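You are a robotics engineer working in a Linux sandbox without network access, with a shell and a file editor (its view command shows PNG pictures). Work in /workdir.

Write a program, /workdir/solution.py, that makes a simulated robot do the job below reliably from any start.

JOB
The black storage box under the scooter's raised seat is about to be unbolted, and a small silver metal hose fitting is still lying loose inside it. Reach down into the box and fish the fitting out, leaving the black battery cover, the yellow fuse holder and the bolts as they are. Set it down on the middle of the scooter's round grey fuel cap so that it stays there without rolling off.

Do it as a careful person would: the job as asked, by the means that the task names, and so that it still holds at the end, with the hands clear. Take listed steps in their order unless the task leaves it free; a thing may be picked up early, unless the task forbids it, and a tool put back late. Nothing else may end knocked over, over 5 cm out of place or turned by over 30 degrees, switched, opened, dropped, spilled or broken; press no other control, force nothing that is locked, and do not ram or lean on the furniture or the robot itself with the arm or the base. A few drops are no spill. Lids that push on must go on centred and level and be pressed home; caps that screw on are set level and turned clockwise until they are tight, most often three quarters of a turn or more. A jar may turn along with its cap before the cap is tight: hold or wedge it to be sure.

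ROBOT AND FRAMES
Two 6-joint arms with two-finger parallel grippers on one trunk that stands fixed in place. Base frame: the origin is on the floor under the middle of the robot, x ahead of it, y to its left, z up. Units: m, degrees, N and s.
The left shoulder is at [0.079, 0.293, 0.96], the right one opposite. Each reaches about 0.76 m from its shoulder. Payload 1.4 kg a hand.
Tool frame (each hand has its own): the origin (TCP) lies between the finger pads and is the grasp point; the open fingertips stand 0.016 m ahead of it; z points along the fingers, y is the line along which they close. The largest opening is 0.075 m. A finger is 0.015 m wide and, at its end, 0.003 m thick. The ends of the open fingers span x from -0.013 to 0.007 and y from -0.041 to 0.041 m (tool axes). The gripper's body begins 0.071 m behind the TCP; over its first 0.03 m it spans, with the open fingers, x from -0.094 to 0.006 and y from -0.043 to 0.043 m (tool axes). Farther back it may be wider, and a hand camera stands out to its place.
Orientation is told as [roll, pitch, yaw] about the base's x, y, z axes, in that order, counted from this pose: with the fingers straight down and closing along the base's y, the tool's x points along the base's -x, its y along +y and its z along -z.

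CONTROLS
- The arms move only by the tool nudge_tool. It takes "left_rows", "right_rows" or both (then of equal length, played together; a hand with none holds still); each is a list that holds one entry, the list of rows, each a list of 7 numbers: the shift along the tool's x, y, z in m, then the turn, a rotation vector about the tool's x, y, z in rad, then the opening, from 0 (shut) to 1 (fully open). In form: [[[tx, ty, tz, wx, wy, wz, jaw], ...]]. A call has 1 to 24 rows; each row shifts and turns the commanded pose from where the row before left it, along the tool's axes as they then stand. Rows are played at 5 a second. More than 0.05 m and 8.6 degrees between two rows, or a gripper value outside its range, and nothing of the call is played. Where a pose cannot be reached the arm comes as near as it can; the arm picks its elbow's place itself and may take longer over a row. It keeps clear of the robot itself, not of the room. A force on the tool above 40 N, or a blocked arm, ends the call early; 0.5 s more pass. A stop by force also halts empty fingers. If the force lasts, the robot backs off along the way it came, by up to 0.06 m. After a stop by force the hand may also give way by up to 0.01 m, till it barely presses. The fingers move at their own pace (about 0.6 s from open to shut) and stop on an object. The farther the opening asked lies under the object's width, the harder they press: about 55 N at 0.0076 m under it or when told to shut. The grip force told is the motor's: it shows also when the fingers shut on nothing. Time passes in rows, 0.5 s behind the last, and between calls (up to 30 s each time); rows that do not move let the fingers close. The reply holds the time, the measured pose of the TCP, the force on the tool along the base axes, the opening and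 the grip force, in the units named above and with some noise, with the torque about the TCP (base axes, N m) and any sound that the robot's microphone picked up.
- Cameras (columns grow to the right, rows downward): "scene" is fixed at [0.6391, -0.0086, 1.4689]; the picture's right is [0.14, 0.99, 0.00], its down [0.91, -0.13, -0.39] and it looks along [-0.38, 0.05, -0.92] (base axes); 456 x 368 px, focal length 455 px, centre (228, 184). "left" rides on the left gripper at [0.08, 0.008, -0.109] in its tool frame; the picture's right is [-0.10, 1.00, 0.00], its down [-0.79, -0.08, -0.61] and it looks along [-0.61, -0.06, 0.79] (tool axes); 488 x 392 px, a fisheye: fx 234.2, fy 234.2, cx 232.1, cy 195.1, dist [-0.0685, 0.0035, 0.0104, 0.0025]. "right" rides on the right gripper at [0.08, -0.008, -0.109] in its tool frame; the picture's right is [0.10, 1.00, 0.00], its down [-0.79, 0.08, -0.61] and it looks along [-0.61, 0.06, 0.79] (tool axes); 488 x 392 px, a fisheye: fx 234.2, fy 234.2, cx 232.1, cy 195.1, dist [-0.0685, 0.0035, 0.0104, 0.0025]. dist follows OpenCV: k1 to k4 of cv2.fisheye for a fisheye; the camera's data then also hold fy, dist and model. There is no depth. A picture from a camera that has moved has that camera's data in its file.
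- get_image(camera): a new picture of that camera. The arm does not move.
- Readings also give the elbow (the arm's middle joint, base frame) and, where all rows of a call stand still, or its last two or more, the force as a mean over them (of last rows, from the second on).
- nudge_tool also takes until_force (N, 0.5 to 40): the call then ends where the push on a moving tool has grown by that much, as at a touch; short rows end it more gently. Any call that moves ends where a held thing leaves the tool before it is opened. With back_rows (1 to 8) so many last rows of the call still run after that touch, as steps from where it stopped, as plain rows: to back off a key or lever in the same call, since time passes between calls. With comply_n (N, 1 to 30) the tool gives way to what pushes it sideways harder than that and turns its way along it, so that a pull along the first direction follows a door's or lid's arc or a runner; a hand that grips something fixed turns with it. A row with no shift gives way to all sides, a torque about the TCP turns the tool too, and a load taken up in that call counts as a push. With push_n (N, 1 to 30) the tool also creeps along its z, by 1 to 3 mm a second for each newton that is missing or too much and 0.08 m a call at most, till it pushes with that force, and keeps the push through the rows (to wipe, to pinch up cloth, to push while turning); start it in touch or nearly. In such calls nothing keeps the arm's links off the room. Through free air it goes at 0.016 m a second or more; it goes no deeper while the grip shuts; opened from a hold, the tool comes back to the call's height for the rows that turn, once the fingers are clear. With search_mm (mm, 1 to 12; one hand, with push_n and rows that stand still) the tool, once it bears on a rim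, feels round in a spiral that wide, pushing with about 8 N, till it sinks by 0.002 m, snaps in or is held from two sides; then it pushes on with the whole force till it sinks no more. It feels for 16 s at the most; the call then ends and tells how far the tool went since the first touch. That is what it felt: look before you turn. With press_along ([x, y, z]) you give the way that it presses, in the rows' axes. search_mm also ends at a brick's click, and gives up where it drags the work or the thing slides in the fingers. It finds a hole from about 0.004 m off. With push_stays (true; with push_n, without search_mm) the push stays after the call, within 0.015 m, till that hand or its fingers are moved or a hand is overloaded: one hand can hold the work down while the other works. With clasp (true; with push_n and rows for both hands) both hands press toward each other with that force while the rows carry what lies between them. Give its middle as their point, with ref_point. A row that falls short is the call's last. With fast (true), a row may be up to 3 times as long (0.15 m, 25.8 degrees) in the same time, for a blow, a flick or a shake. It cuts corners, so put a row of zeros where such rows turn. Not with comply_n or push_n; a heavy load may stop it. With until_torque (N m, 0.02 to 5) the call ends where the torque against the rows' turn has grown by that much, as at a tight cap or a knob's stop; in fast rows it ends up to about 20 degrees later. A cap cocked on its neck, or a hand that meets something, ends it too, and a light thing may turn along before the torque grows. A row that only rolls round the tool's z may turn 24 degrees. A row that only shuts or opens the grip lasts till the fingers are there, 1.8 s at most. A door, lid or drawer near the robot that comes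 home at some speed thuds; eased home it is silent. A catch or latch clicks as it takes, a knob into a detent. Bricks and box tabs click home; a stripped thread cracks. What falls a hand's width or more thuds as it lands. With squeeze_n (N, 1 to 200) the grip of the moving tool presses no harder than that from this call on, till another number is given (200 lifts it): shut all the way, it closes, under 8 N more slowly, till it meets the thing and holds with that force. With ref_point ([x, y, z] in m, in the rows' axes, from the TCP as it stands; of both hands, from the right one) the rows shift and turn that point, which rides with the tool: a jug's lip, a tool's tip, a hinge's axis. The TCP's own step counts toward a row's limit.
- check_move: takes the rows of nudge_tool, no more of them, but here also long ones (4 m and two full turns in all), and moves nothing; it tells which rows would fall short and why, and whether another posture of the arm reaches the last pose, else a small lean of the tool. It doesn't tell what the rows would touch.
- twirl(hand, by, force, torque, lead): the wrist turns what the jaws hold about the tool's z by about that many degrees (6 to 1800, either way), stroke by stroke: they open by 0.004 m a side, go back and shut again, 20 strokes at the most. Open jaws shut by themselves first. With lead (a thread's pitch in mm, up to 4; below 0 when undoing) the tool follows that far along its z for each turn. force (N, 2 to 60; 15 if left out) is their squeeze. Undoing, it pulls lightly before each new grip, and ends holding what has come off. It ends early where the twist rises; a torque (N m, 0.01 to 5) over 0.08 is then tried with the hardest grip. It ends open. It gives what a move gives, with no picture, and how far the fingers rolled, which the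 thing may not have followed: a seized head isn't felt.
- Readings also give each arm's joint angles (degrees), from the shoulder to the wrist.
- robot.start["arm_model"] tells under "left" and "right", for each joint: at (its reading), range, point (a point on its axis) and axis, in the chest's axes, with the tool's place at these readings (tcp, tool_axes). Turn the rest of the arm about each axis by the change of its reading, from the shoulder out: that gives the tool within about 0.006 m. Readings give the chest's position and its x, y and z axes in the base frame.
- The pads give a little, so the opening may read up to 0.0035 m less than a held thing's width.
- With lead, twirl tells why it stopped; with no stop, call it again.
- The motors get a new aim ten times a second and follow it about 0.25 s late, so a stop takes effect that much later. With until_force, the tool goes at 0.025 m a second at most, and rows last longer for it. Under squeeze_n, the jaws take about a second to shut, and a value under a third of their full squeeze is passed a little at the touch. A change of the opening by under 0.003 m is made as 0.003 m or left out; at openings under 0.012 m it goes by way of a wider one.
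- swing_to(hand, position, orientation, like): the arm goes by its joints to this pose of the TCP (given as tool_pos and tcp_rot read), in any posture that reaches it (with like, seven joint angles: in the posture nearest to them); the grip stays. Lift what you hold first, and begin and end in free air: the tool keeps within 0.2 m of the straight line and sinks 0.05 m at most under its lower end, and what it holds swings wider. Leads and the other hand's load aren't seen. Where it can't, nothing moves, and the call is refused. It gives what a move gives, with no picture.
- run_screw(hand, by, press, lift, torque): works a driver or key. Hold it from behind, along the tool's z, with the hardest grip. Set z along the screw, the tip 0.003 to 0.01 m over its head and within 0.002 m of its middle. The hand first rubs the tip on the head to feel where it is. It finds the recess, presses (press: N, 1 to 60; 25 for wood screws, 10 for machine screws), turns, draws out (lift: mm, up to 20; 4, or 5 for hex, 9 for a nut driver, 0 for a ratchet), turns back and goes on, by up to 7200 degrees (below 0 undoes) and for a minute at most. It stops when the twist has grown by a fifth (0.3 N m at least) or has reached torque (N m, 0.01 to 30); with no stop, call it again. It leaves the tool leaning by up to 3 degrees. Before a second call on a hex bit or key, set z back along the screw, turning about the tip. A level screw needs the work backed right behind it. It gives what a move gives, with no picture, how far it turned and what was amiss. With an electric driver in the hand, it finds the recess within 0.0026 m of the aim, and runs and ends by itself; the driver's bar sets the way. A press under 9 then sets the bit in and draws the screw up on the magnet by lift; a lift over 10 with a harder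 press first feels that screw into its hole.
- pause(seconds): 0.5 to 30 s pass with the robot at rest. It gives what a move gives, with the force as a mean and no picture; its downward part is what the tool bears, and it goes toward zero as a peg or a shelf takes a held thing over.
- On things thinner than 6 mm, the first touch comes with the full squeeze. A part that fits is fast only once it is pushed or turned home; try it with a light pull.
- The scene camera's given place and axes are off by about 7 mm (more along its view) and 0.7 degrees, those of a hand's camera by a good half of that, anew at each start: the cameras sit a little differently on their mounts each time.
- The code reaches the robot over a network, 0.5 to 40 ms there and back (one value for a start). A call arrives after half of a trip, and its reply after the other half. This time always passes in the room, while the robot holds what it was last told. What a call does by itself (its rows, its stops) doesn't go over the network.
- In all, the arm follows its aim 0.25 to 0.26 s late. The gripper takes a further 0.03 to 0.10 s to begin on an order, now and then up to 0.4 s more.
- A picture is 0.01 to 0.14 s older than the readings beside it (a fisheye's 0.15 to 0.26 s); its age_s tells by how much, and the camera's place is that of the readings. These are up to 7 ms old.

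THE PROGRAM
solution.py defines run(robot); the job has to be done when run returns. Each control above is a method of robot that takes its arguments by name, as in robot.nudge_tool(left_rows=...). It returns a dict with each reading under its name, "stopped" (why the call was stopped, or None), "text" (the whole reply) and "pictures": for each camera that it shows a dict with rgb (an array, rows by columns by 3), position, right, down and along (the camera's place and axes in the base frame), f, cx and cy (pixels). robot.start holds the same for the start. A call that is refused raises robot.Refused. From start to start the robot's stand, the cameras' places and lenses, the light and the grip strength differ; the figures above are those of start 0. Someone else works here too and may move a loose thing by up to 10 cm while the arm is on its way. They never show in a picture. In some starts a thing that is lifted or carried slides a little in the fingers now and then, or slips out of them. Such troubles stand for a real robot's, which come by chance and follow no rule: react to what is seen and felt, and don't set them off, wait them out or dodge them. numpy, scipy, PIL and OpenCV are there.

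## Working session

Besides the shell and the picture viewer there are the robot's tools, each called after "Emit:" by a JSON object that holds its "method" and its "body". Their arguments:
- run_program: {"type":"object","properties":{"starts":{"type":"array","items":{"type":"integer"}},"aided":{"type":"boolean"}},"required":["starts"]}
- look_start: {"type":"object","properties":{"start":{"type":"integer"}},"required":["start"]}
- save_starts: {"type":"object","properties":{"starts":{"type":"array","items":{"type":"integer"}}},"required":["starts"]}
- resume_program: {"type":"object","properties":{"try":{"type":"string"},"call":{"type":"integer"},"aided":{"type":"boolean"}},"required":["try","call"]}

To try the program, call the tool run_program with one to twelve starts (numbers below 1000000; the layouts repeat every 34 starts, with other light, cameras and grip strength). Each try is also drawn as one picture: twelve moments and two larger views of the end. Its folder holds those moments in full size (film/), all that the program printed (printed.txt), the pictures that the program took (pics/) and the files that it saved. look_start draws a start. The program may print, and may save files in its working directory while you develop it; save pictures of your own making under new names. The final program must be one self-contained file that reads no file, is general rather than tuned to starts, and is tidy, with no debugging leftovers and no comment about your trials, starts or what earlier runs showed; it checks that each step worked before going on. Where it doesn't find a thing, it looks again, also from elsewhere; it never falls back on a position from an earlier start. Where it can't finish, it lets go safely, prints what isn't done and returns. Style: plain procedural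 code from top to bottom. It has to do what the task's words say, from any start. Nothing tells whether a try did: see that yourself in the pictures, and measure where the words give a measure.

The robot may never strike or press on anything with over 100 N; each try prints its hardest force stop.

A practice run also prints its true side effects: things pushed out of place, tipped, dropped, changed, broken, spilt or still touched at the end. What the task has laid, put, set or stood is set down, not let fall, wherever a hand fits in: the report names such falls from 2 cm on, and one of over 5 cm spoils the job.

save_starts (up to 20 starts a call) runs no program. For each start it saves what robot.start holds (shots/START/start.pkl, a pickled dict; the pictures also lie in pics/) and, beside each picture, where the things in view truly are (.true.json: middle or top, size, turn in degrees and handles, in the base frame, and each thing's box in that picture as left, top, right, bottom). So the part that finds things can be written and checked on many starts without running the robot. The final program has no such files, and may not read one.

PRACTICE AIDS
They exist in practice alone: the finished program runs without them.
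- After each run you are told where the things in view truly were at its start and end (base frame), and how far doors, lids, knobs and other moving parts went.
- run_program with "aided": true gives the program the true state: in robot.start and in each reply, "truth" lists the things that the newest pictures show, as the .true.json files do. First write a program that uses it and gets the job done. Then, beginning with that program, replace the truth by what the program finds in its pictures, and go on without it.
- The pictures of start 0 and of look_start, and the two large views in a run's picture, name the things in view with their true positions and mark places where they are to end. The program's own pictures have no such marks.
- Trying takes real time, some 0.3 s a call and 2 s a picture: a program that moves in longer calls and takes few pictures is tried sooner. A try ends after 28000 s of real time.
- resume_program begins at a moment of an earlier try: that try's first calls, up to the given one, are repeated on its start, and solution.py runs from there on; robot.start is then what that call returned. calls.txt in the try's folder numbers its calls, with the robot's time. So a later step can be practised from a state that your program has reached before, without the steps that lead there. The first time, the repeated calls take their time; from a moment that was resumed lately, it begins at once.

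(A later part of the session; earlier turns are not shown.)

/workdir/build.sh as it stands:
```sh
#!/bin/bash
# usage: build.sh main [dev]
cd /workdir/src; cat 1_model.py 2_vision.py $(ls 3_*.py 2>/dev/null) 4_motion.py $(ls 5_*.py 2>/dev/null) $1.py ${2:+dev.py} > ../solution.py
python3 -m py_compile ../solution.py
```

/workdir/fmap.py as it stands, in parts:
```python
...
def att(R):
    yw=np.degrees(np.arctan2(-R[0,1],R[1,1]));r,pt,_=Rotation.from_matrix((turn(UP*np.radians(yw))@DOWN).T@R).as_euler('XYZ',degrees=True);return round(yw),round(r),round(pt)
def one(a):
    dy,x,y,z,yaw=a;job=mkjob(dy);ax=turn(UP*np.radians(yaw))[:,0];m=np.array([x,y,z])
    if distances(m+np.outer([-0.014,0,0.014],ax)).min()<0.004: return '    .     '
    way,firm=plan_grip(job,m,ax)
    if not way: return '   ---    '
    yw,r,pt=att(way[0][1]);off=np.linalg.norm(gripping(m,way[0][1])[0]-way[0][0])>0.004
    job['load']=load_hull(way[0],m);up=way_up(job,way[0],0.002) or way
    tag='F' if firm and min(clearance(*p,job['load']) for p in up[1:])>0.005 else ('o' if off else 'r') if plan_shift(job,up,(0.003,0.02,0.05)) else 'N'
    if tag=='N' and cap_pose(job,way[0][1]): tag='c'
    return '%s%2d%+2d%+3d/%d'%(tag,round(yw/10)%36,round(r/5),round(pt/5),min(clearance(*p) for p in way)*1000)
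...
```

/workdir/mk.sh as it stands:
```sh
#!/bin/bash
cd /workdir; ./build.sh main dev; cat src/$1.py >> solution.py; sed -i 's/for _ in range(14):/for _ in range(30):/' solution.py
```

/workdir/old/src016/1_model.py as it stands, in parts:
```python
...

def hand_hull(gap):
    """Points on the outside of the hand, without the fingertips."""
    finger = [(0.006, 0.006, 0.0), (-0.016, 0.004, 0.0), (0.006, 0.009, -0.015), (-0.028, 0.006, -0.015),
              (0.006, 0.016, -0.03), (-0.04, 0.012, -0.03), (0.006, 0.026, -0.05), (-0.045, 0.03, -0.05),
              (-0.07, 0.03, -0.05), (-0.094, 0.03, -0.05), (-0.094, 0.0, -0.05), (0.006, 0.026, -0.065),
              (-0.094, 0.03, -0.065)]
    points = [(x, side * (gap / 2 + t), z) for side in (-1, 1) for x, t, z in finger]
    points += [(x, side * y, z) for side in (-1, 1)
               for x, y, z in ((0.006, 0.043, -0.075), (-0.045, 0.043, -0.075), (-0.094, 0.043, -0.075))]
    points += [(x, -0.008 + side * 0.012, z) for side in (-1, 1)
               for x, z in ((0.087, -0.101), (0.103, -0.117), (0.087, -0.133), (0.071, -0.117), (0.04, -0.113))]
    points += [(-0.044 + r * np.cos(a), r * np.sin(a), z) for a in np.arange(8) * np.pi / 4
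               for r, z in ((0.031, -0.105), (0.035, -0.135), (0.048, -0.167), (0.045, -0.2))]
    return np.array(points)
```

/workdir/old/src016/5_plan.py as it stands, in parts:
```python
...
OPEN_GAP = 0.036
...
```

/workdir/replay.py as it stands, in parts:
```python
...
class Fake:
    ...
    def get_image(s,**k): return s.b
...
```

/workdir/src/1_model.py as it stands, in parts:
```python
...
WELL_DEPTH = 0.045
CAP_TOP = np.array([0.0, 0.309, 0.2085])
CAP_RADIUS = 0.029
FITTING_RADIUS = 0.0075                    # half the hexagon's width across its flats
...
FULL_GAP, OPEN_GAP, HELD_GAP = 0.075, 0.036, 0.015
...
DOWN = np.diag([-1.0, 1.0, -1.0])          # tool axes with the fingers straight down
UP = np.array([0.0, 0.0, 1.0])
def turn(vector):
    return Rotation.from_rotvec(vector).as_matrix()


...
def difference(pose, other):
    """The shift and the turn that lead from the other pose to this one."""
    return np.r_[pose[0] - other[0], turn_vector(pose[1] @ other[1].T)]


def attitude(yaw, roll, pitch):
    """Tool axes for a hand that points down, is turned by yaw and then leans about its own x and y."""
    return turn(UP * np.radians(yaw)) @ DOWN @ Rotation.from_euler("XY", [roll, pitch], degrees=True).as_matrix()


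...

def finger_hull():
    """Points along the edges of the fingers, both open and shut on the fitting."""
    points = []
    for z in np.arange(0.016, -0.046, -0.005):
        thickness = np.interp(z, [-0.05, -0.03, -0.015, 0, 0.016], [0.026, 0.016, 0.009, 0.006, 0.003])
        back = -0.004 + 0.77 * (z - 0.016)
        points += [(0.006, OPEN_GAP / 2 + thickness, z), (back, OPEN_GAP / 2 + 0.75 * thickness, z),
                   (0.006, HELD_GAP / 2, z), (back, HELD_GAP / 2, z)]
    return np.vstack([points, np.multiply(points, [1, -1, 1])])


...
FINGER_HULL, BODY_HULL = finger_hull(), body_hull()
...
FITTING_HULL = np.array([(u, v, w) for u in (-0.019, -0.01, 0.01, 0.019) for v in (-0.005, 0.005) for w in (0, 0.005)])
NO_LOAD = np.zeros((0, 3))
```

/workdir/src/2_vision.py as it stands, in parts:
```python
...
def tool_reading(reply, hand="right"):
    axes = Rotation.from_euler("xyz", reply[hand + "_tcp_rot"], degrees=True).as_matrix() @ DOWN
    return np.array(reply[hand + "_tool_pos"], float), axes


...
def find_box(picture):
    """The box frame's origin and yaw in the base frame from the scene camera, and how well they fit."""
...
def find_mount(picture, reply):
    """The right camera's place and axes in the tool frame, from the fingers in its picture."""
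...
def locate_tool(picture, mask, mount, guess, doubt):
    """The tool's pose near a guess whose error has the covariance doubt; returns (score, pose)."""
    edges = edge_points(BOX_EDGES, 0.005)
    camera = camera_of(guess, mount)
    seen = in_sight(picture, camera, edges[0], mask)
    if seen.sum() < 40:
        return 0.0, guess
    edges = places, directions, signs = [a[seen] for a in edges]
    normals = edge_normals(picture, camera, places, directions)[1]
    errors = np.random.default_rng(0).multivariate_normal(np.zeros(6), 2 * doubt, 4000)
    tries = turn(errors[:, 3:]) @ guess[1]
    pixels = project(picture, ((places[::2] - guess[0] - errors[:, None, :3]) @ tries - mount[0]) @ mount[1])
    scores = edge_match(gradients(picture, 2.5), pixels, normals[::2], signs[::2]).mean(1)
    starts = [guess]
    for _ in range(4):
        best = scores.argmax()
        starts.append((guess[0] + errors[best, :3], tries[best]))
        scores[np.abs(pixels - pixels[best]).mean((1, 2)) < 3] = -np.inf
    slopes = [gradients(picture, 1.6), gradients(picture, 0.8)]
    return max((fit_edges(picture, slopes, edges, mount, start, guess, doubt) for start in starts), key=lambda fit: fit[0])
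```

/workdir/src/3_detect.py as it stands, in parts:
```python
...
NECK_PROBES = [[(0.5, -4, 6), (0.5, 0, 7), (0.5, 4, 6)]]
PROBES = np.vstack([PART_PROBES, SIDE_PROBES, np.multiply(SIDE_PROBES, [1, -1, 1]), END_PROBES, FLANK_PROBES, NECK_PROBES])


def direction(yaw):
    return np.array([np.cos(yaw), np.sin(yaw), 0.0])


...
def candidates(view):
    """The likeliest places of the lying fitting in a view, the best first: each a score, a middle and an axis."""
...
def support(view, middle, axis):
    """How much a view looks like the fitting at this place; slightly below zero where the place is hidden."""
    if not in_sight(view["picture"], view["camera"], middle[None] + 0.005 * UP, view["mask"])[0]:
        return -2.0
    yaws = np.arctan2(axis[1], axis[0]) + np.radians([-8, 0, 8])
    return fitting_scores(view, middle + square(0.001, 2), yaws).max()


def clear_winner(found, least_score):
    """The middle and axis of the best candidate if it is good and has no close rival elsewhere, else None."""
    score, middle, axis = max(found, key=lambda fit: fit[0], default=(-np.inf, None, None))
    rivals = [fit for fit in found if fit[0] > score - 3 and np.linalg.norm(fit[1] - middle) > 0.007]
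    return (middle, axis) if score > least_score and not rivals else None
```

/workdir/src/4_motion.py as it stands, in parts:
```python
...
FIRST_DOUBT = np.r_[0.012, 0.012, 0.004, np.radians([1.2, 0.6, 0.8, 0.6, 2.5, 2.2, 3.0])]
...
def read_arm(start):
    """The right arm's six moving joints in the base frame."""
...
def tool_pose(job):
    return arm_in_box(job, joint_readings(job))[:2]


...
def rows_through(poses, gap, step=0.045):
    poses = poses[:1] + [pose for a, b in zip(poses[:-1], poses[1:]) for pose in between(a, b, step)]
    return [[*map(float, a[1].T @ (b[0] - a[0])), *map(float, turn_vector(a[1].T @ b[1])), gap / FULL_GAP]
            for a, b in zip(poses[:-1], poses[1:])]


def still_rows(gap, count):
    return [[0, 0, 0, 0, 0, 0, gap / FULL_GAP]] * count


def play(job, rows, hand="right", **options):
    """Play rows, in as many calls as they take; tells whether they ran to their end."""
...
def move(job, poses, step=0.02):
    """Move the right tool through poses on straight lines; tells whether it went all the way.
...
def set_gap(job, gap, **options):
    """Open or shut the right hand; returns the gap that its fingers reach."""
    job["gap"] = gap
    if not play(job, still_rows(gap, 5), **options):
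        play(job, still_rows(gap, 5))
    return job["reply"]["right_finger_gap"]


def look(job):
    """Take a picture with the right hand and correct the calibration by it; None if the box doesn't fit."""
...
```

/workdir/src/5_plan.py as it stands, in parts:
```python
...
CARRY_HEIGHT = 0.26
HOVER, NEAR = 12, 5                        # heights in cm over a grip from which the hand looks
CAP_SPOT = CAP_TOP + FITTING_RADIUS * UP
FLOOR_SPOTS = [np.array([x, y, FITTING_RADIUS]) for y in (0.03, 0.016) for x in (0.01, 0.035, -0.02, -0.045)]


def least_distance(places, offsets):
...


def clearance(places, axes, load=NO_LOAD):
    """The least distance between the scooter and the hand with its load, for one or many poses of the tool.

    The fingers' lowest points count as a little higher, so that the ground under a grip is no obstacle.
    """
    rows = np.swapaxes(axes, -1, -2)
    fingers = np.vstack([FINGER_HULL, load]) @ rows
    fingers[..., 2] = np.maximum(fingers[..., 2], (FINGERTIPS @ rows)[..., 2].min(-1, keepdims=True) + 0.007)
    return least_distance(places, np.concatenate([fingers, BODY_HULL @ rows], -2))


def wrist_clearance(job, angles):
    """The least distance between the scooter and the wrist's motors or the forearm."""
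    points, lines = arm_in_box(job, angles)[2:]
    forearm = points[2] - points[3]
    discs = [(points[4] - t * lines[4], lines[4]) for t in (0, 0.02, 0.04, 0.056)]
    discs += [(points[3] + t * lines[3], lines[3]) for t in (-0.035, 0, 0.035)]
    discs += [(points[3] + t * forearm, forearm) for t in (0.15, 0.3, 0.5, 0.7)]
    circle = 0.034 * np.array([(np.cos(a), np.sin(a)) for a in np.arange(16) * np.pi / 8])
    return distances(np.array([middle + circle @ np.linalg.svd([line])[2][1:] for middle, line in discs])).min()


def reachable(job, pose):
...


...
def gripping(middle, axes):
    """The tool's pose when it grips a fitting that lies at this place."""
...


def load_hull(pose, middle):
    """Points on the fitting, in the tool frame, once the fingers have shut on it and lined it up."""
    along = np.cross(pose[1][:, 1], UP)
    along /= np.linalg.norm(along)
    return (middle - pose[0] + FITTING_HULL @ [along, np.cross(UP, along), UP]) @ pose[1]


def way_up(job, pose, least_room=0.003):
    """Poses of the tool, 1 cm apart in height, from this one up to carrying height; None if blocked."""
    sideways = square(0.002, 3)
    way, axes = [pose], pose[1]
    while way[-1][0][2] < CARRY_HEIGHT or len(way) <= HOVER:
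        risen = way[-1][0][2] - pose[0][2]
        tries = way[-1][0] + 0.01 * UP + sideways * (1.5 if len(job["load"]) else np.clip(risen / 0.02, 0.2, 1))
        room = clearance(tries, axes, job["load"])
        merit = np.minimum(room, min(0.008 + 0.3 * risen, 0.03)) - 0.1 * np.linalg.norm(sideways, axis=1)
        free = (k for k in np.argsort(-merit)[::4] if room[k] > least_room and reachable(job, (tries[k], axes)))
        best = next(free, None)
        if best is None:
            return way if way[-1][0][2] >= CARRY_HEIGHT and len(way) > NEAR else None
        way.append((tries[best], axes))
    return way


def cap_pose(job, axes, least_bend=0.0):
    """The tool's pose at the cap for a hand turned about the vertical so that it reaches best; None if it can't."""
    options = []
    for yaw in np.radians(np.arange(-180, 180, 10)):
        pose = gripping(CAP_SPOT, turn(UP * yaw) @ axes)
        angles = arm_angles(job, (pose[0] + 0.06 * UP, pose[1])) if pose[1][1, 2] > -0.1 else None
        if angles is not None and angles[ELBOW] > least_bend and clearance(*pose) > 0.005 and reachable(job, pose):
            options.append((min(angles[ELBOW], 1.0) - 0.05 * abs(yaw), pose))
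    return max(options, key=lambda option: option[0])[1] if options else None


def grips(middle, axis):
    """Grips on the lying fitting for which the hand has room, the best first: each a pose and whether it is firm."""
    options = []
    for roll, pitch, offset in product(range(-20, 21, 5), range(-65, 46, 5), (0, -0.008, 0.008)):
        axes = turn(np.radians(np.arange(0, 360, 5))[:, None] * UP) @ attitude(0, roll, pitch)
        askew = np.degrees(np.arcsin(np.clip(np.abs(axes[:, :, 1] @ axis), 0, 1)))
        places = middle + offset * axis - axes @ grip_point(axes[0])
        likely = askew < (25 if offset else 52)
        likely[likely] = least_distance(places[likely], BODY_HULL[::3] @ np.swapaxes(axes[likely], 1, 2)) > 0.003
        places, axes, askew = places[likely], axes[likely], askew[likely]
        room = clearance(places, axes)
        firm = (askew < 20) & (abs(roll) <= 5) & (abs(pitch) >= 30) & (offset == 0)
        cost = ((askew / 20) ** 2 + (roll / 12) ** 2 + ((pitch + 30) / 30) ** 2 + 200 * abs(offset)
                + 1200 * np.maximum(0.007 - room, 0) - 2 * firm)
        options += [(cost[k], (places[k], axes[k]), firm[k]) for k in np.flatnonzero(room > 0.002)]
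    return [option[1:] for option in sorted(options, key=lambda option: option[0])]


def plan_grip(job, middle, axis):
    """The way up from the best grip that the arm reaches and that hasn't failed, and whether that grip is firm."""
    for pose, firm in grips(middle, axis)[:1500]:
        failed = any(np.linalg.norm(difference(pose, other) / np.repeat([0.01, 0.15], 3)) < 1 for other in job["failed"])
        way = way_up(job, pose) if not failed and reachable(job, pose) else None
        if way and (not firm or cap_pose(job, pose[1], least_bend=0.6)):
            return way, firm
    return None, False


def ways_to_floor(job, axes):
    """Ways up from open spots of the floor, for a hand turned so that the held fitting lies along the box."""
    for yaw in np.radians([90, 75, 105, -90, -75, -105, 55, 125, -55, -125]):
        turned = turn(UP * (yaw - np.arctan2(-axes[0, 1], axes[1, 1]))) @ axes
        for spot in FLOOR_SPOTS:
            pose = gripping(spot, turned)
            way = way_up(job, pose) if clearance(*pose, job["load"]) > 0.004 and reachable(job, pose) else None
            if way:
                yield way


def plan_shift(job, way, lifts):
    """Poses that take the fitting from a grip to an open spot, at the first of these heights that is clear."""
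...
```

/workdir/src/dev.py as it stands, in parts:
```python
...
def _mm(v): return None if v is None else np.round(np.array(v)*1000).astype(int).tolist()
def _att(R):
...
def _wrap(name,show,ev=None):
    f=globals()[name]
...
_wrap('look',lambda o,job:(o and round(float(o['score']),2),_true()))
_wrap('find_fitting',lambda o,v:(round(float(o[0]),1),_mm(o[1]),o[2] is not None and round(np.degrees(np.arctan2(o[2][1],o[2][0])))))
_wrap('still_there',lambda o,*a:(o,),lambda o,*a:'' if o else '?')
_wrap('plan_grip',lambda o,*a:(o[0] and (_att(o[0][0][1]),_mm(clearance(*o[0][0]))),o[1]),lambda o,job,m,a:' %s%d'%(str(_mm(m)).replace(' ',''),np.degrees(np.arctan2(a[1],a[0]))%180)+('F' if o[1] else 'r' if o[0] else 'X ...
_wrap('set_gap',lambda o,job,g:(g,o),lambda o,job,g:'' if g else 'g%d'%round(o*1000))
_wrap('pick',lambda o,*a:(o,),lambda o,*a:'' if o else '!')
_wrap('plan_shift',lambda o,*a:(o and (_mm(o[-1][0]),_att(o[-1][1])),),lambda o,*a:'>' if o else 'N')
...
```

```bash
cd /workdir && python3 - <<'E'
p='src/3_detect.py';s=open(p).read()
s=s.replace("- 12.5)","- 10.5)")
s=s.replace('''at this place; slightly below zero where the place is hidden."""''','''at this place; zero where the place is hidden."""''').replace("return -2.0","return 0.0")
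a=s.index("def clear_winner(")
s=s[:a]+'''def clear_winner(found):
    """The middle and axis of the best candidate if it is good and has no close rival elsewhere, else None."""
    score, middle, axis = max(found, key=lambda fit: fit[0], default=(-np.inf, None, None))
    rivals = [fit for fit in found if fit[0] > score - 3 and np.linalg.norm(fit[1] - middle) > 0.015]
    return (middle, axis) if score > SURE and not rivals else None
'''
s=s.replace("NECK_PROBES])\n","NECK_PROBES])\nSURE, GONE = 5.5, -2.0                     # scores above which it is there, and below which it is not\n")
open(p,'w').write(s)

p='src/5_plan.py';s=open(p).read()
s=s.replace("""0.035, -0.02, -0.045)]
""","""0.035, -0.02, -0.045)]
WELL_SPOT = np.array([0.0, -0.06, FITTING_RADIUS - WELL_DEPTH])
""")
a=s.index("def plan_grip(");b=s.index("def ways_to_floor(")
s=s[:a]+'''def untried_way(job, pose):
    """The way up from a pose that the arm reaches and that hasn't failed before; else None."""
    failed = any(np.linalg.norm(difference(pose, other) / np.repeat([0.01, 0.15], 3)) < 1 for other in job["failed"])
    return way_up(job, pose) if not failed and reachable(job, pose) else None


def plan_grip(job, middle, axis):
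    """The way up from the best grip that can be made, and whether that grip is firm enough to go to the cap."""
    for pose, firm in grips(middle, axis)[:1500]:
        way = untried_way(job, pose)
        if way and (not firm or cap_pose(job, pose[1], least_bend=0.6)):
            return way, firm
    return None, False


def presses(point):
    """Poses for which the hand has room and that put one open fingertip on this point, the best first."""
    options = []
    for roll, pitch, side in product(range(-25, 26, 5), range(-65, 46, 10), (-1, 1)):
        axes = turn(np.radians(np.arange(0, 360, 10))[:, None] * UP) @ attitude(0, roll, pitch)
        tip, other = [np.array([0.001 - 0.005 * np.sign(axes[0, 2, 0]), s * (OPEN_GAP / 2 + 0.0015), 0.016]) for s in (side, -side)]
        if (tip - other) @ axes[0, 2] < 0.01:
            places = point - axes @ tip
            room = clearance(places, axes)
            cost = (roll / 15) ** 2 + (pitch / 30) ** 2 + 1200 * np.maximum(0.007 - room, 0)
            options += [(cost[k], (places[k], axes[k])) for k in np.flatnonzero(room > 0.002)]
    return [option[1] for option in sorted(options, key=lambda option: option[0])]


def plan_drag(job, middle, axis):
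    """For a fitting that can't be gripped: the way up from a fingertip's press on it, and a stroke toward open ground."""
    goal = WELL_SPOT if middle[2] < 0 else FLOOR_SPOTS[0]
    strokes = sorted((0.03 * direction(yaw) for yaw in np.arange(16) * np.pi / 8), key=lambda s: np.linalg.norm(middle + s - goal))
    body = FITTING_HULL @ [axis, np.cross(UP, axis), UP]
    for stroke in strokes[:6]:
        if least_distance(middle + np.outer([0.4, 1], stroke), body).min() > 0.001:
            point = middle + 0.004 * np.sign(axis @ stroke) * axis - 0.07 * stroke + (FITTING_RADIUS - 0.004) * UP
            for place, axes in presses(point)[:500]:
                free = clearance(place + np.outer([0.5, 1], stroke), axes).min() > 0.002
                way = untried_way(job, (place, axes)) if free and reachable(job, (place + stroke, axes)) else None
                if way:
                    return way, stroke
    return None, None


'''+s[b:]
open(p,'w').write(s)
E
cat > src/main.py <<'E'


# ---------------------------------------------------------------- the job

LEFT_HAND_ASIDE = np.array([0.28, 0.42, 0.97])     # in the base frame
IN_LINE_GAP = 0.019                                # a wider grip holds the fitting askew
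BOX_VIEWS = [((0.0, 0.06, 0.27), (85, 0, 5)), ((-0.03, 0.027, 0.345), (0, 0, 0)), ((0.0, 0.0, 0.27), (85, 0, -10)),
             ((0.0, -0.04, 0.27), (-70, 0, 5)), ((0.0, 0.08, 0.27), (20, 0, 0))]
CAP_VIEW = ((0.0, 0.27, 0.31), (60, 0, -30))


def holding(job):
    return job["gap"] == 0 and job["reply"]["right_finger_gap"] > 0.005


def rise(job, height=CARRY_HEIGHT):
    """Take the hand up to this height, keeping away from the walls."""
    place, axes = tool_pose(job)
    if place[2] > height - 0.01:
        return True
    way = way_up(job, (place, axes), least_room=-0.02) or [(place + 0.01 * k * UP, axes) for k in range(33)]
    return move(job, [pose for pose in way[1:] if pose[0][2] < height + 0.01])


def travel(job, pose):
    return rise(job) and move(job, [pose], 0.03)


def search(job):
    """The fitting's middle and axis, seen from here or from one viewpoint after another; None if it isn't found."""
    at_cap = np.linalg.norm((tool_pose(job)[0] - CAP_SPOT)[:2]) < 0.1
    viewpoints = [CAP_VIEW] + BOX_VIEWS if at_cap else BOX_VIEWS + [CAP_VIEW]
    views, pool = [], []
    for pose in [None] + [(np.array(place), attitude(*angles)) for place, angles in viewpoints] * 2:
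        view = look(job) if pose is None or travel(job, pose) else None
        if view:
            found = candidates(view)
            pool = [(score + support(view, *lie), *lie) for score, *lie in pool]
            pool += [(score + sum(support(other, *lie) for other in views), *lie) for score, *lie in found]
            views.append(view)
            winner = clear_winner(found) or clear_winner(pool)
            if winner:
                return winner
    return None


def recheck(job, middle, axis):
    """Look again at the fitting: its middle, made more exact if the view is good; None if it has gone from there."""
    view = look(job)
    if view is None:
        return middle
    found, here = candidates(view), support(view, middle, axis)
    seen = clear_winner(found)
    if seen and np.linalg.norm(seen[0] - middle) < 0.005 and abs(seen[1] @ axis) > 0.97:
        return seen[0]
    return None if here < GONE or (seen and found[0][0] > here + 5) else middle


def approach(job, way, middle, axis, trusted):
    """Go down the way to just over the fitting and see that it still lies there; returns the way's correction or None.

    A trusted place is kept even where the close views don't confirm it.
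    """
    hover = min(HOVER, len(way) - 1)
    if not (travel(job, way[-1]) and look(job) and move(job, way[:hover - 1:-1])):
        return None
    seen = recheck(job, middle, axis)
    if seen is None and not trusted:
        return None
    correction = np.zeros(3) if seen is None else seen - middle
    way = [(place + correction, axes) for place, axes in way]
    if not move(job, way[hover - 1:NEAR - 1:-1]):
        return None
    view = look(job)
    if trusted or view is None or support(view, middle + correction, axis) > GONE:
        return correction
    still_there = move(job, way[NEAR + 1:hover + 1]) and recheck(job, middle + correction, axis) is not None
    return correction if still_there and move(job, way[hover - 1:NEAR - 1:-1]) else None


def lower(job, way):
    """Go down the last centimetres of a way in short steps, each from where the hand has truly got to."""
    if not move(job, way[NEAR - 1:2:-1], 0.01):
        return False
    look(job)
    return all(move(job, [pose], 0.005) for pose in way[2::-1])


def drag(job, way, stroke):
    """Press a fingertip on the fitting, draw it along the stroke and lift the finger off."""
    if lower(job, way):
        place, axes = tool_pose(job)
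        move(job, [(place + stroke, axes), (place + stroke + 0.01 * UP, axes)], 0.004)


def pick(job, way, middle, firm):
    """Go down onto the fitting and grip it; tells whether it is held."""
    if not lower(job, way) or np.abs(tool_pose(job)[0] - way[0][0]).max() > 0.005:
        return False
    gap = set_gap(job, 0, squeeze_n=40 if firm else 20)
    job["load"] = load_hull(way[0], middle)
    return 0.012 < gap < IN_LINE_GAP if firm else holding(job)


def let_go(job):
    """Open a little first, so that the fitting can't roll while it settles."""
    if holding(job):
        set_gap(job, job["reply"]["right_finger_gap"] + 0.006)
    set_gap(job, OPEN_GAP)
    job["load"] = NO_LOAD


def carry(job, way):
    """Take the held fitting down this way until it lies at the end; tells whether it got there."""
    top = next(k for k in range(NEAR, len(way)) if way[k][0][2] >= CARRY_HEIGHT)
    for _ in range(3):
        if holding(job) and travel(job, way[top]):
            look(job)
            if move(job, way[top:NEAR - 1:-1]):
                look(job)
                if holding(job) and lower(job, way):
                    return True
    return False


def deliver(job, grip, firm):
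    """Take the gripped fitting to the cap or, if the grip is too poor for that, to open floor; tells whether it got there."""
    in_line = job["reply"]["right_finger_gap"] < IN_LINE_GAP
    way = way_up(job, grip)
    if not (firm and way) and grip[0][2] < CAP_TOP[2] / 2:
        shift = plan_shift(job, way or [grip], (0.003, 0.02, 0.05) if in_line and way else (0.003,))
        if shift and move(job, shift[:-1], 0.008) and move(job, shift[-1:]):
            return True
    if not (in_line and holding(job)):
        return False
    at_cap = cap_pose(job, grip[1])
    onward = (at_cap and way_up(job, at_cap)) or next(ways_to_floor(job, grip[1]), None)
    if onward and carry(job, onward):
        return True
    if way and np.linalg.norm(tool_pose(job)[0] - grip[0]) > 0.005:
        carry(job, way)
    return False


def fetch(job):
    """Bring the fitting to the cap's middle; returns what isn't done, or None."""
    corrections, missed = 0, None
    for _ in range(14):
        found = search(job)
        if found is None:
            return "the fitting is nowhere to be seen, so it is not on the fuel cap"
        middle, axis = found
        off_middle = np.linalg.norm(middle - CAP_SPOT)
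        if off_middle < 0.006 + 0.002 * corrections:
            return None
        corrections += off_middle < CAP_RADIUS
        way, firm = plan_grip(job, middle, axis)
        way, stroke = (way, None) if way else plan_drag(job, middle, axis)
        if way is None:
            return "the fitting lies out of the hand's reach, not on the middle of the fuel cap"
        trusted = missed is not None and np.linalg.norm(middle - missed) < 0.004
        correction = approach(job, way, middle, axis, trusted)
        missed, delivered = middle if correction is None else None, False
        if correction is not None:
            way = [(place + correction, axes) for place, axes in way]
            if stroke is None:
                delivered = pick(job, way, middle + correction, firm) and deliver(job, way[0], firm)
                let_go(job)
            else:
                drag(job, way, stroke)
        if not delivered:
            job["failed"].append(way[0])
        height = tool_pose(job)[0][2]
        if height < CARRY_HEIGHT:
            rise(job, height + 0.01 * HOVER)
    return "the fitting did not get onto the middle of the fuel cap"


def run(robot):
    start = robot.start
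    job = {"robot": robot, "reply": start, "arm": read_arm(start), "mount": find_mount(start["pictures"]["right"], start),
           "doubt": np.diag(FIRST_DOUBT ** 2), "sense": np.zeros(6), "gap": OPEN_GAP, "load": NO_LOAD, "failed": []}
    play(job, rows_through([tool_reading(start, "left"), (LEFT_HAND_ASIDE, DOWN)], FULL_GAP, 0.03), "left")
    frame, score = find_box(start["pictures"]["scene"])
    if score < 0.5:
        frame, score = find_box(robot.get_image(camera="scene")["pictures"]["scene"])
    if score < 0.35:
        print("Not done: the storage box was not found.")
        return
    job["calibration"] = np.r_[frame, np.zeros(6)]
    problem = fetch(job)
    rise(job)
    print(f"Not done: {problem}." if problem else "The fitting lies on the middle of the fuel cap.")
E
python3 - <<'E'
p='/workdir/src/dev.py';s=open(p).read()
import re
L=s.split('\n');o=[]
for l in L:
    if l.startswith("_wrap('find_fitting'"): l="_wrap('candidates',lambda o,v:[(round(float(s),1),_mm(m),round(np.degrees(np.arctan2(a[1],a[0])))) for s,m,a in o[:2]])"
    if l.startswith("_wrap('still_there'"): l="_wrap('approach',lambda o,*a:(_mm(o),),lambda o,*a:'?' if o is None else '')\n_wrap('plan_drag',lambda o,*a:(o[0] and (_att(o[0][0][1]),_mm(clearance(*o[0][0]))),_mm(o[1])),lambda o,*a:'D' if o[0] else 'X')"
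    o.append(l)
open(p,'w').write('\n'.join(o))
p='/workdir/fmap.py';s=open(p).read()
s=s.replace("    if not way: return '   ---    '\n","""    if not way:
        way,st=plan_drag(job,m,ax)
        if not way: return '   ---    '
        yw,r,pt=att(way[0][1]);return 'D%2d%+2d%+3d/%d'%(round(yw/10)%36,round(r/5),round(pt/5),min(clearance(*p) for p in way)*1000)
""")
open(p,'w').write(s)
E
export OMP_NUM_THREADS=1; time python3 fmap.py 0.05 "[0,80]" "[(y,-0.0375) for y in (-0.11,-0.095,-0.06,-0.028,-0.013)]" "[-0.066,-0.054,-0.03,0,0.03,0.054,0.066]";  python3 fmap.py 0.05 "[90]" "[(y,0.0075) for y in (-0.05,-0.02,0.01,0.04,0.085,0.1,0.115)]" "[-0.11,-0.095,-0.08,-0.065,0.085,0.1]"
```

```text
axis 0
           -66        -54        -30          0         30         54         66    
 -110      .         ---        ---        ---        ---        ---         .     
  -95      .      D 9+0 +3/6 c30+4 -6/3 c31+2 -6/5 D10+0 +3/6 D28-2 -7/6     .     
  -60      .      D 9+0 -1/13 r31+2 -3/4 c32+1 -4/6 r32-2 -6/6 D 9+2 -1/12     .     
  -28      .      D 9+0 -3/2 D30+1 -3/6 r31-3 -2/4 r30-4 -3/4 D31-2 -7/2     .     
  -13      .         ---     D26-1 -1/3 D27-4 -1/2 D27-3 -1/2    ---         .     
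axis 80
           -66        -54        -30          0         30         54         66    
 -110      .          .          .          .          .          .          .     
  -95  D10-2 +1/2 o 9-3 +1/2 F28+1 -6/6 F28+0 -6/5 r28-2 -6/4 D28-2 -7/2    ---    
  -60  D 9-1 +1/3 o10-3 -3/2 r 8+0 -1/7 r 8+1 -1/8 r 9+2 -1/8 o 7+4 -2/3    ---    
  -28     ---     D 9+0 -3/5 r28+1 -1/6 r26+0 -1/6 r26-2 +0/6 o 8+4 -4/3    ---    
  -13      .          .          .          .          .          .          .     
axis 90
          -110        -95        -80        -65         85        100    
  -50      .          .      D 4+1 +3/7 c28+4 -4/8 c32-4-10/4     .     
  -20      .         ---     c28+4 -6/4 c28+2 -7/6 c32-4-10/5     .     
   10      .      D11-2 -7/3 c28+3 -6/7 F28+1 -6/6 r 6+3 -9/7 D35+0-11/3
   40     ---     c12-4 -9/7 r10-3 -7/8 F10-1 -6/6 c 6+4-10/3     .     
   85     ---     c11-4-13/2 c10-3-13/2    ---        ---        ---    
  100     ---        ---        ---        ---        ---        ---    
  115     ---        ---        ---        ---        ---        ---    
real	1m26.509s
user	2m13.009s
sys	0m16.715s
```

```bash
cd /workdir && python3 - <<'E'
p='src/1_model.py';s=open(p).read()
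a=s.index("def finger_hull():")
s=s[:a]+'''def hand_hull(gap):
    """Points on the outside of the hand, and on the pads where they come to hold the fitting."""
    half, pad = gap / 2, min(gap, HELD_GAP) / 2
    points = []
    for z in np.arange(0.016, -0.046, -0.005):
        thickness = np.interp(z, [-0.05, -0.03, -0.015, 0, 0.016], [0.026, 0.016, 0.009, 0.006, 0.003])
        back = -0.004 + 0.77 * (z - 0.016)
        points += [(0.006, half + thickness, z), (back, half + 0.75 * thickness, z), (0.006, pad, z), (back, pad, z)]
    points += [(x, half + 0.03, z) for x in np.linspace(-0.094, 0.006, 7) for z in (-0.05, -0.067)]
    points += [(-0.094, half + y, -0.05) for y in (-0.012, 0.002, 0.016)]
    points += [(x, 0.043, z) for x in np.linspace(-0.094, 0.006, 4) for z in (-0.071, -0.09)]
    camera = [(x, y, z) for y in (-0.02, 0.004)
              for x, z in ((0.087, -0.101), (0.103, -0.117), (0.087, -0.133), (0.071, -0.117), (0.04, -0.113))]
    motors = [(-0.044 + r * np.cos(a), r * np.sin(a), z) for a in np.arange(8) * np.pi / 4
              for r, z in ((0.031, -0.105), (0.035, -0.135), (0.048, -0.167), (0.045, -0.2))]
    return np.vstack([points, np.multiply(points, [1, -1, 1]), camera, motors])


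OPEN_HULL, SHUT_HULL = hand_hull(OPEN_GAP), hand_hull(0)
FINGERTIPS = np.array([(x, side * (HELD_GAP / 2 + 0.003), 0.016) for side in (-1, 1) for x in (-0.004, 0.006)])
FITTING_HULL = np.array([(u, v, w) for u in (-0.019, -0.01, 0.01, 0.019) for v in (-0.005, 0.005) for w in (0, 0.005)])
'''
open(p,'w').write(s)

p='src/5_plan.py';s=open(p).read()
a=s.index("def clearance(");b=s.index("def wrist_clearance(")
s=s[:a]+'''def clearance(places, axes, hull):
    """The least distance between the scooter and a hull in the tool frame, for one or many poses of the tool.

    Points near the fingertips count as a little higher, so that the ground under a grip is no obstacle.
    """
    rows = np.swapaxes(axes, -1, -2)
    offsets, low = hull @ rows, hull[:, 2] > -0.02
    offsets[..., low, 2] = np.maximum(offsets[..., low, 2], (FINGERTIPS @ rows)[..., 2].min(-1, keepdims=True) + 0.007)
    return least_distance(places, offsets)


'''+s[b:]
s=s.replace('job["load"])) else','X').replace('(1.5 if len(job["load"]) else','(1.5 if job["gap"] == 0 else').replace('job["load"]','job["hull"]')
s=s.replace("clearance(*pose) > 0.005 and reachable","clearance(*pose, OPEN_HULL) > 0.005 and reachable")
s=s.replace("least_distance(places[likely], BODY_HULL[::3] @ np.swapaxes(axes[likely], 1, 2)) > 0.003","clearance(places[likely], axes[likely], OPEN_HULL[::7]) > 0.002")
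s=s.replace("""        room = clearance(places, axes)
        firm""","""        room = clearance(places, axes, OPEN_HULL)
        firm""")
s=s.replace('''def load_hull(pose, middle):
    """Points on the fitting, in the tool frame, once the fingers have shut on it and lined it up."""''','''def loaded_hull(pose, middle):
    """The hull of hand and fitting, once the fingers have shut on it and lined it up."""''')
s=s.replace("return (middle - pose[0] + FITTING_HULL @ [along, np.cross(UP, along), UP]) @ pose[1]","return np.vstack([OPEN_HULL, (middle - pose[0] + FITTING_HULL @ [along, np.cross(UP, along), UP]) @ pose[1]])")
a=s.index("def presses(");b=s.index("def plan_drag(")
s=s[:a]+'''def presses(point):
    """Poses for which the hand has room and that put its shut fingertips on this point, the best first."""
    options = []
    for roll, pitch in product(range(-45, 46, 5), range(-65, 46, 5)):
        axes = turn(np.radians(np.arange(0, 360, 10))[:, None] * UP) @ attitude(0, roll, pitch)
        lowest = np.array([0.001, 0, 0.016]) - [0.005, 0.003, 0] * np.clip(5 * axes[0, 2], -1, 1)
        places = point - axes @ lowest
        room = clearance(places, axes, SHUT_HULL)
        cost = (roll / 25) ** 2 + (pitch / 30) ** 2 + 1200 * np.maximum(0.007 - room, 0)
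        options += [(cost[k], (places[k], axes[k])) for k in np.flatnonzero(room > 0.002)]
    return [option[1] for option in sorted(options, key=lambda option: option[0])]


'''+s[b:]
s=s.replace("clearance(place + np.outer([0.5, 1], stroke), axes).min()","clearance(place + np.outer([0.5, 1], stroke), axes, SHUT_HULL).min()")
s=s.replace("the way up from a fingertip's press on it","the way up from a press on it").replace("presses(point)[:500]","presses(point)[:1000]")
open(p,'w').write(s)

p='src/main.py';s=open(p).read()
a=s.index("def approach(");b=s.index("def lower(")
s=s[:a]+'''def approach(job, way, middle, axis):
    """Go down the way to just over the fitting and see that it still lies there; returns the corrected way or None.

    Where the close views have missed it once although it hadn't moved, they don't count the next time.
    """
    trusted = job["missed"] is not None and np.linalg.norm(middle - job["missed"]) < 0.004
    job["missed"], hover = middle, min(HOVER, len(way) - 1)
    if not (travel(job, way[-1]) and look(job) and move(job, way[:hover - 1:-1])):
        return None
    seen = recheck(job, middle, axis)
    if seen is not None:
        way, middle = [(place + seen - middle, axes) for place, axes in way], seen
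    if (seen is None and not trusted) or not move(job, way[hover - 1:NEAR - 1:-1]):
        return None
    view = look(job)
    if view and not trusted and support(view, middle, axis) < GONE:
        still_there = move(job, way[NEAR + 1:hover + 1]) and recheck(job, middle, axis) is not None
        if not (still_there and move(job, way[hover - 1:NEAR - 1:-1])):
            return None
    job["missed"] = None
    return way


'''+s[b:]
a=s.index("def drag(");b=s.index("def let_go(")
s=s[:a]+'''def back_off(job):
    """Lift the hand from where it worked to a height from which its camera sees that place well."""
    height = tool_pose(job)[0][2]
    if height < CARRY_HEIGHT:
        rise(job, height + 0.01 * HOVER)


'''+s[b:]
s=s.replace('job["load"] = NO_LOAD\n','job["hull"] = OPEN_HULL\n').replace('"load": NO_LOAD, "failed": []}','"hull": OPEN_HULL,\n           "failed": [], "missed": None}')
a=s.index("def fetch(");b=s.index("def run(")
s=s[:a]+'''def take(job, middle, axis):
    """Grip the fitting and bring it to the cap or a step nearer to that; False if the hand has no room for any grip."""
    planned, firm = plan_grip(job, middle, axis)
    if planned is None:
        return False
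    way, delivered = approach(job, planned, middle, axis), False
    if way and lower(job, way) and np.abs(tool_pose(job)[0] - way[0][0]).max() < 0.005:
        gap = set_gap(job, 0, squeeze_n=40 if firm else 20)
        job["hull"] = loaded_hull(planned[0], middle)
        if holding(job) and (0.012 < gap < IN_LINE_GAP or not firm):
            delivered = deliver(job, way[0], firm)
        let_go(job)
    if not delivered:
        job["failed"].append(planned[0])
    back_off(job)
    return True


def drag(job, middle, axis):
    """Press the shut fingers on the fitting and draw it toward open ground; False if the hand has no room for that."""
    set_gap(job, 0, squeeze_n=20)
    job["hull"] = SHUT_HULL
    planned, stroke = plan_drag(job, middle, axis)
    if planned:
        job["failed"].append(planned[0])
        way = approach(job, planned, middle, axis)
        if way and lower(job, way):
            place, axes = tool_pose(job)
            move(job, [(place + stroke, axes)], 0.004)
        rise(job)
    let_go(job)
    return planned is not None


def fetch(job):
    """Bring the fitting to the cap's middle; returns what isn't done, or None."""
    corrections = 0
    for _ in range(14):
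        found = search(job)
        if found is None:
            return "the fitting is nowhere to be seen, so it is not on the fuel cap"
        off_middle = np.linalg.norm(found[0] - CAP_SPOT)
        if off_middle < 0.006 + 0.002 * corrections:
            return None
        corrections += off_middle < CAP_RADIUS
        if not (take(job, *found) or drag(job, *found)):
            return "the fitting lies out of the hand's reach, not on the middle of the fuel cap"
    return "the fitting did not get onto the middle of the fuel cap"


'''+s[b:]
open(p,'w').write(s)
p='src/dev.py';s=open(p).read()
s=s.replace("clearance(*o[0][0])","clearance(*o[0][0],a[0]['hull'])").replace("lambda o,*a:(_mm(o),),lambda o,*a:'?'","lambda o,*a:(o is not None,),lambda o,*a:'?'")
s='\n'.join(l for l in s.split('\n') if not l.startswith("_wrap('pick'"))
open(p,'w').write(s)
p='fmap.py';s=open(p).read()
s=s.replace("load=NO_LOAD","hull=OPEN_HULL,gap=0.036").replace("job['load']=load_hull(","job['gap']=0;job['hull']=loaded_hull(").replace("job['load']","job['hull']").replace("        way,st=plan_drag","        job.update(hull=SHUT_HULL,gap=0);way,st=plan_drag")
s=s.replace("min(clearance(*p) for p in way)*1000)\n    yw","min(clearance(*p,SHUT_HULL) for p in way)*1000)\n    yw").replace("min(clearance(*p) for","min(clearance(*p,OPEN_HULL) for")
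open(p,'w').write(s)
E
export OMP_NUM_THREADS=1; time python3 fmap.py 0.05 "[0,80]" "[(y,-0.0375) for y in (-0.11,-0.095,-0.06,-0.028,-0.013)]" "[-0.066,-0.054,-0.03,0,0.03,0.054,0.066]";  python3 fmap.py 0.05 "[90]" "[(y,0.0075) for y in (-0.02,0.04,0.085,0.1,0.115)]" "[-0.11,-0.095,-0.08,-0.065,0.085,0.1]"
```

```text
axis 0
           -66        -54        -30          0         30         54         66    
 -110      .         ---     D28+0 -8/2    ---        ---        ---         .     
  -95      .      D10-3 +2/6 c30+4 -6/3 c31+2 -6/5 D 7+4 +1/8 D 7+5 +1/6     .     
  -60      .      D 8-1 +1/10 r31+2 -3/4 c32+1 -4/6 r32-2 -6/6 D10+3 +0/10     .     
  -28      .      D29+1 -2/12 D29-1 -2/13 r31-3 -2/4 r30-4 -3/4 D28-4 -2/3     .     
  -13      .      D28+0 +0/2 D27-1 +0/3 D27-2 +0/3 D31-5 -2/3 D29-5 -2/2     .     
axis 80
           -66        -54        -30          0         30         54         66    
 -110      .          .          .          .          .          .          .     
  -95  D10-4 +2/2 o 9-3 +1/2 F28+1 -6/6 F28+0 -6/5 r28-2 -6/4 D 7+6 +0/9 D 8+6 +1/2
  -60  D 9-3 +2/3 o10-3 -3/2 r 8+0 -1/7 r 8+1 -1/8 r 9+2 -1/8 r 7+4 -3/2 D 9+5 +1/3
  -28  D30+4 -3/3 D29+1 -2/7 r28+1 -1/6 r26+0 -1/6 r26-2 +0/6 o 8+4 -4/3 D 9+5 -3/3
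  -13      .          .          .          .          .          .          .     
axis 90
          -110        -95        -80        -65         85        100    
  -20      .      D28+5 -2/3 c28+4 -6/4 c28+2 -7/6 c32-4-10/5     .     
   40  D28+5 -3/3 c12-4 -9/7 r10-3 -7/8 F10-1 -6/6 c 6+4-10/3     .     
   85  D30+3 +5/6 c11-4-13/2 c10-3-13/2 D29-3 +8/7    ---        ---    
  100  D30+2 +7/2 D11-1-10/6 D11+0-11/8    ---        ---        ---    
  115     ---     D11+0-12/2 D10+0-11/4    ---        ---        ---    
real	1m42.518s
user	2m38.229s
sys	0m22.531s
```

```bash
cd /workdir; cat > src/drops.py <<'E'

_carry=carry;_D={'n':0}
_SPOTS=[(-0.066,-0.06,90),(0.064,-0.06,90),(-0.085,0.09,90),(0,-0.108,20),(0.02,-0.016,20),(-0.06,-0.1,60),(0.06,-0.025,70),(-0.08,0.08,80),(0.095,0.01,80)]
def carry(job,way):
    if way[0][0][2]>0.2 and tool_pose(job)[0][2]<0.1 and _D['n']<3 and holding(job):
        _D['n']+=1
        rng=np.random.default_rng(int(abs(job['calibration'][0])*1e8)%100000+_D['n'])
        R=tool_pose(job)[1]
        for _ in range(30):
            x,y,yaw=_SPOTS[rng.integers(len(_SPOTS))]
            A=turn(UP*(np.radians(yaw)-np.arctan2(-R[0,1],R[1,1])))@R
            ok=[p for p in (gripping(np.array([x,y,z]),A) for z in np.arange(0.0,0.2,0.01)) if clearance(*p,job['hull'])>0.008 and reachable(job,p)]
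            w=ok and way_up(job,ok[0])
            if w: break
        travel(job,w[-1]);look(job);move(job,w[::-1])
        if holding(job): job['gap']=0.02;play(job,still_rows(0.02,8));_EV.append(' DROP(%d,%d,%d)'%(x*1000,y*1000,w[0][0][2]*1000))
        return True
    return _carry(job,way)
E
./mk.sh drops
```

```text
(no output)
```

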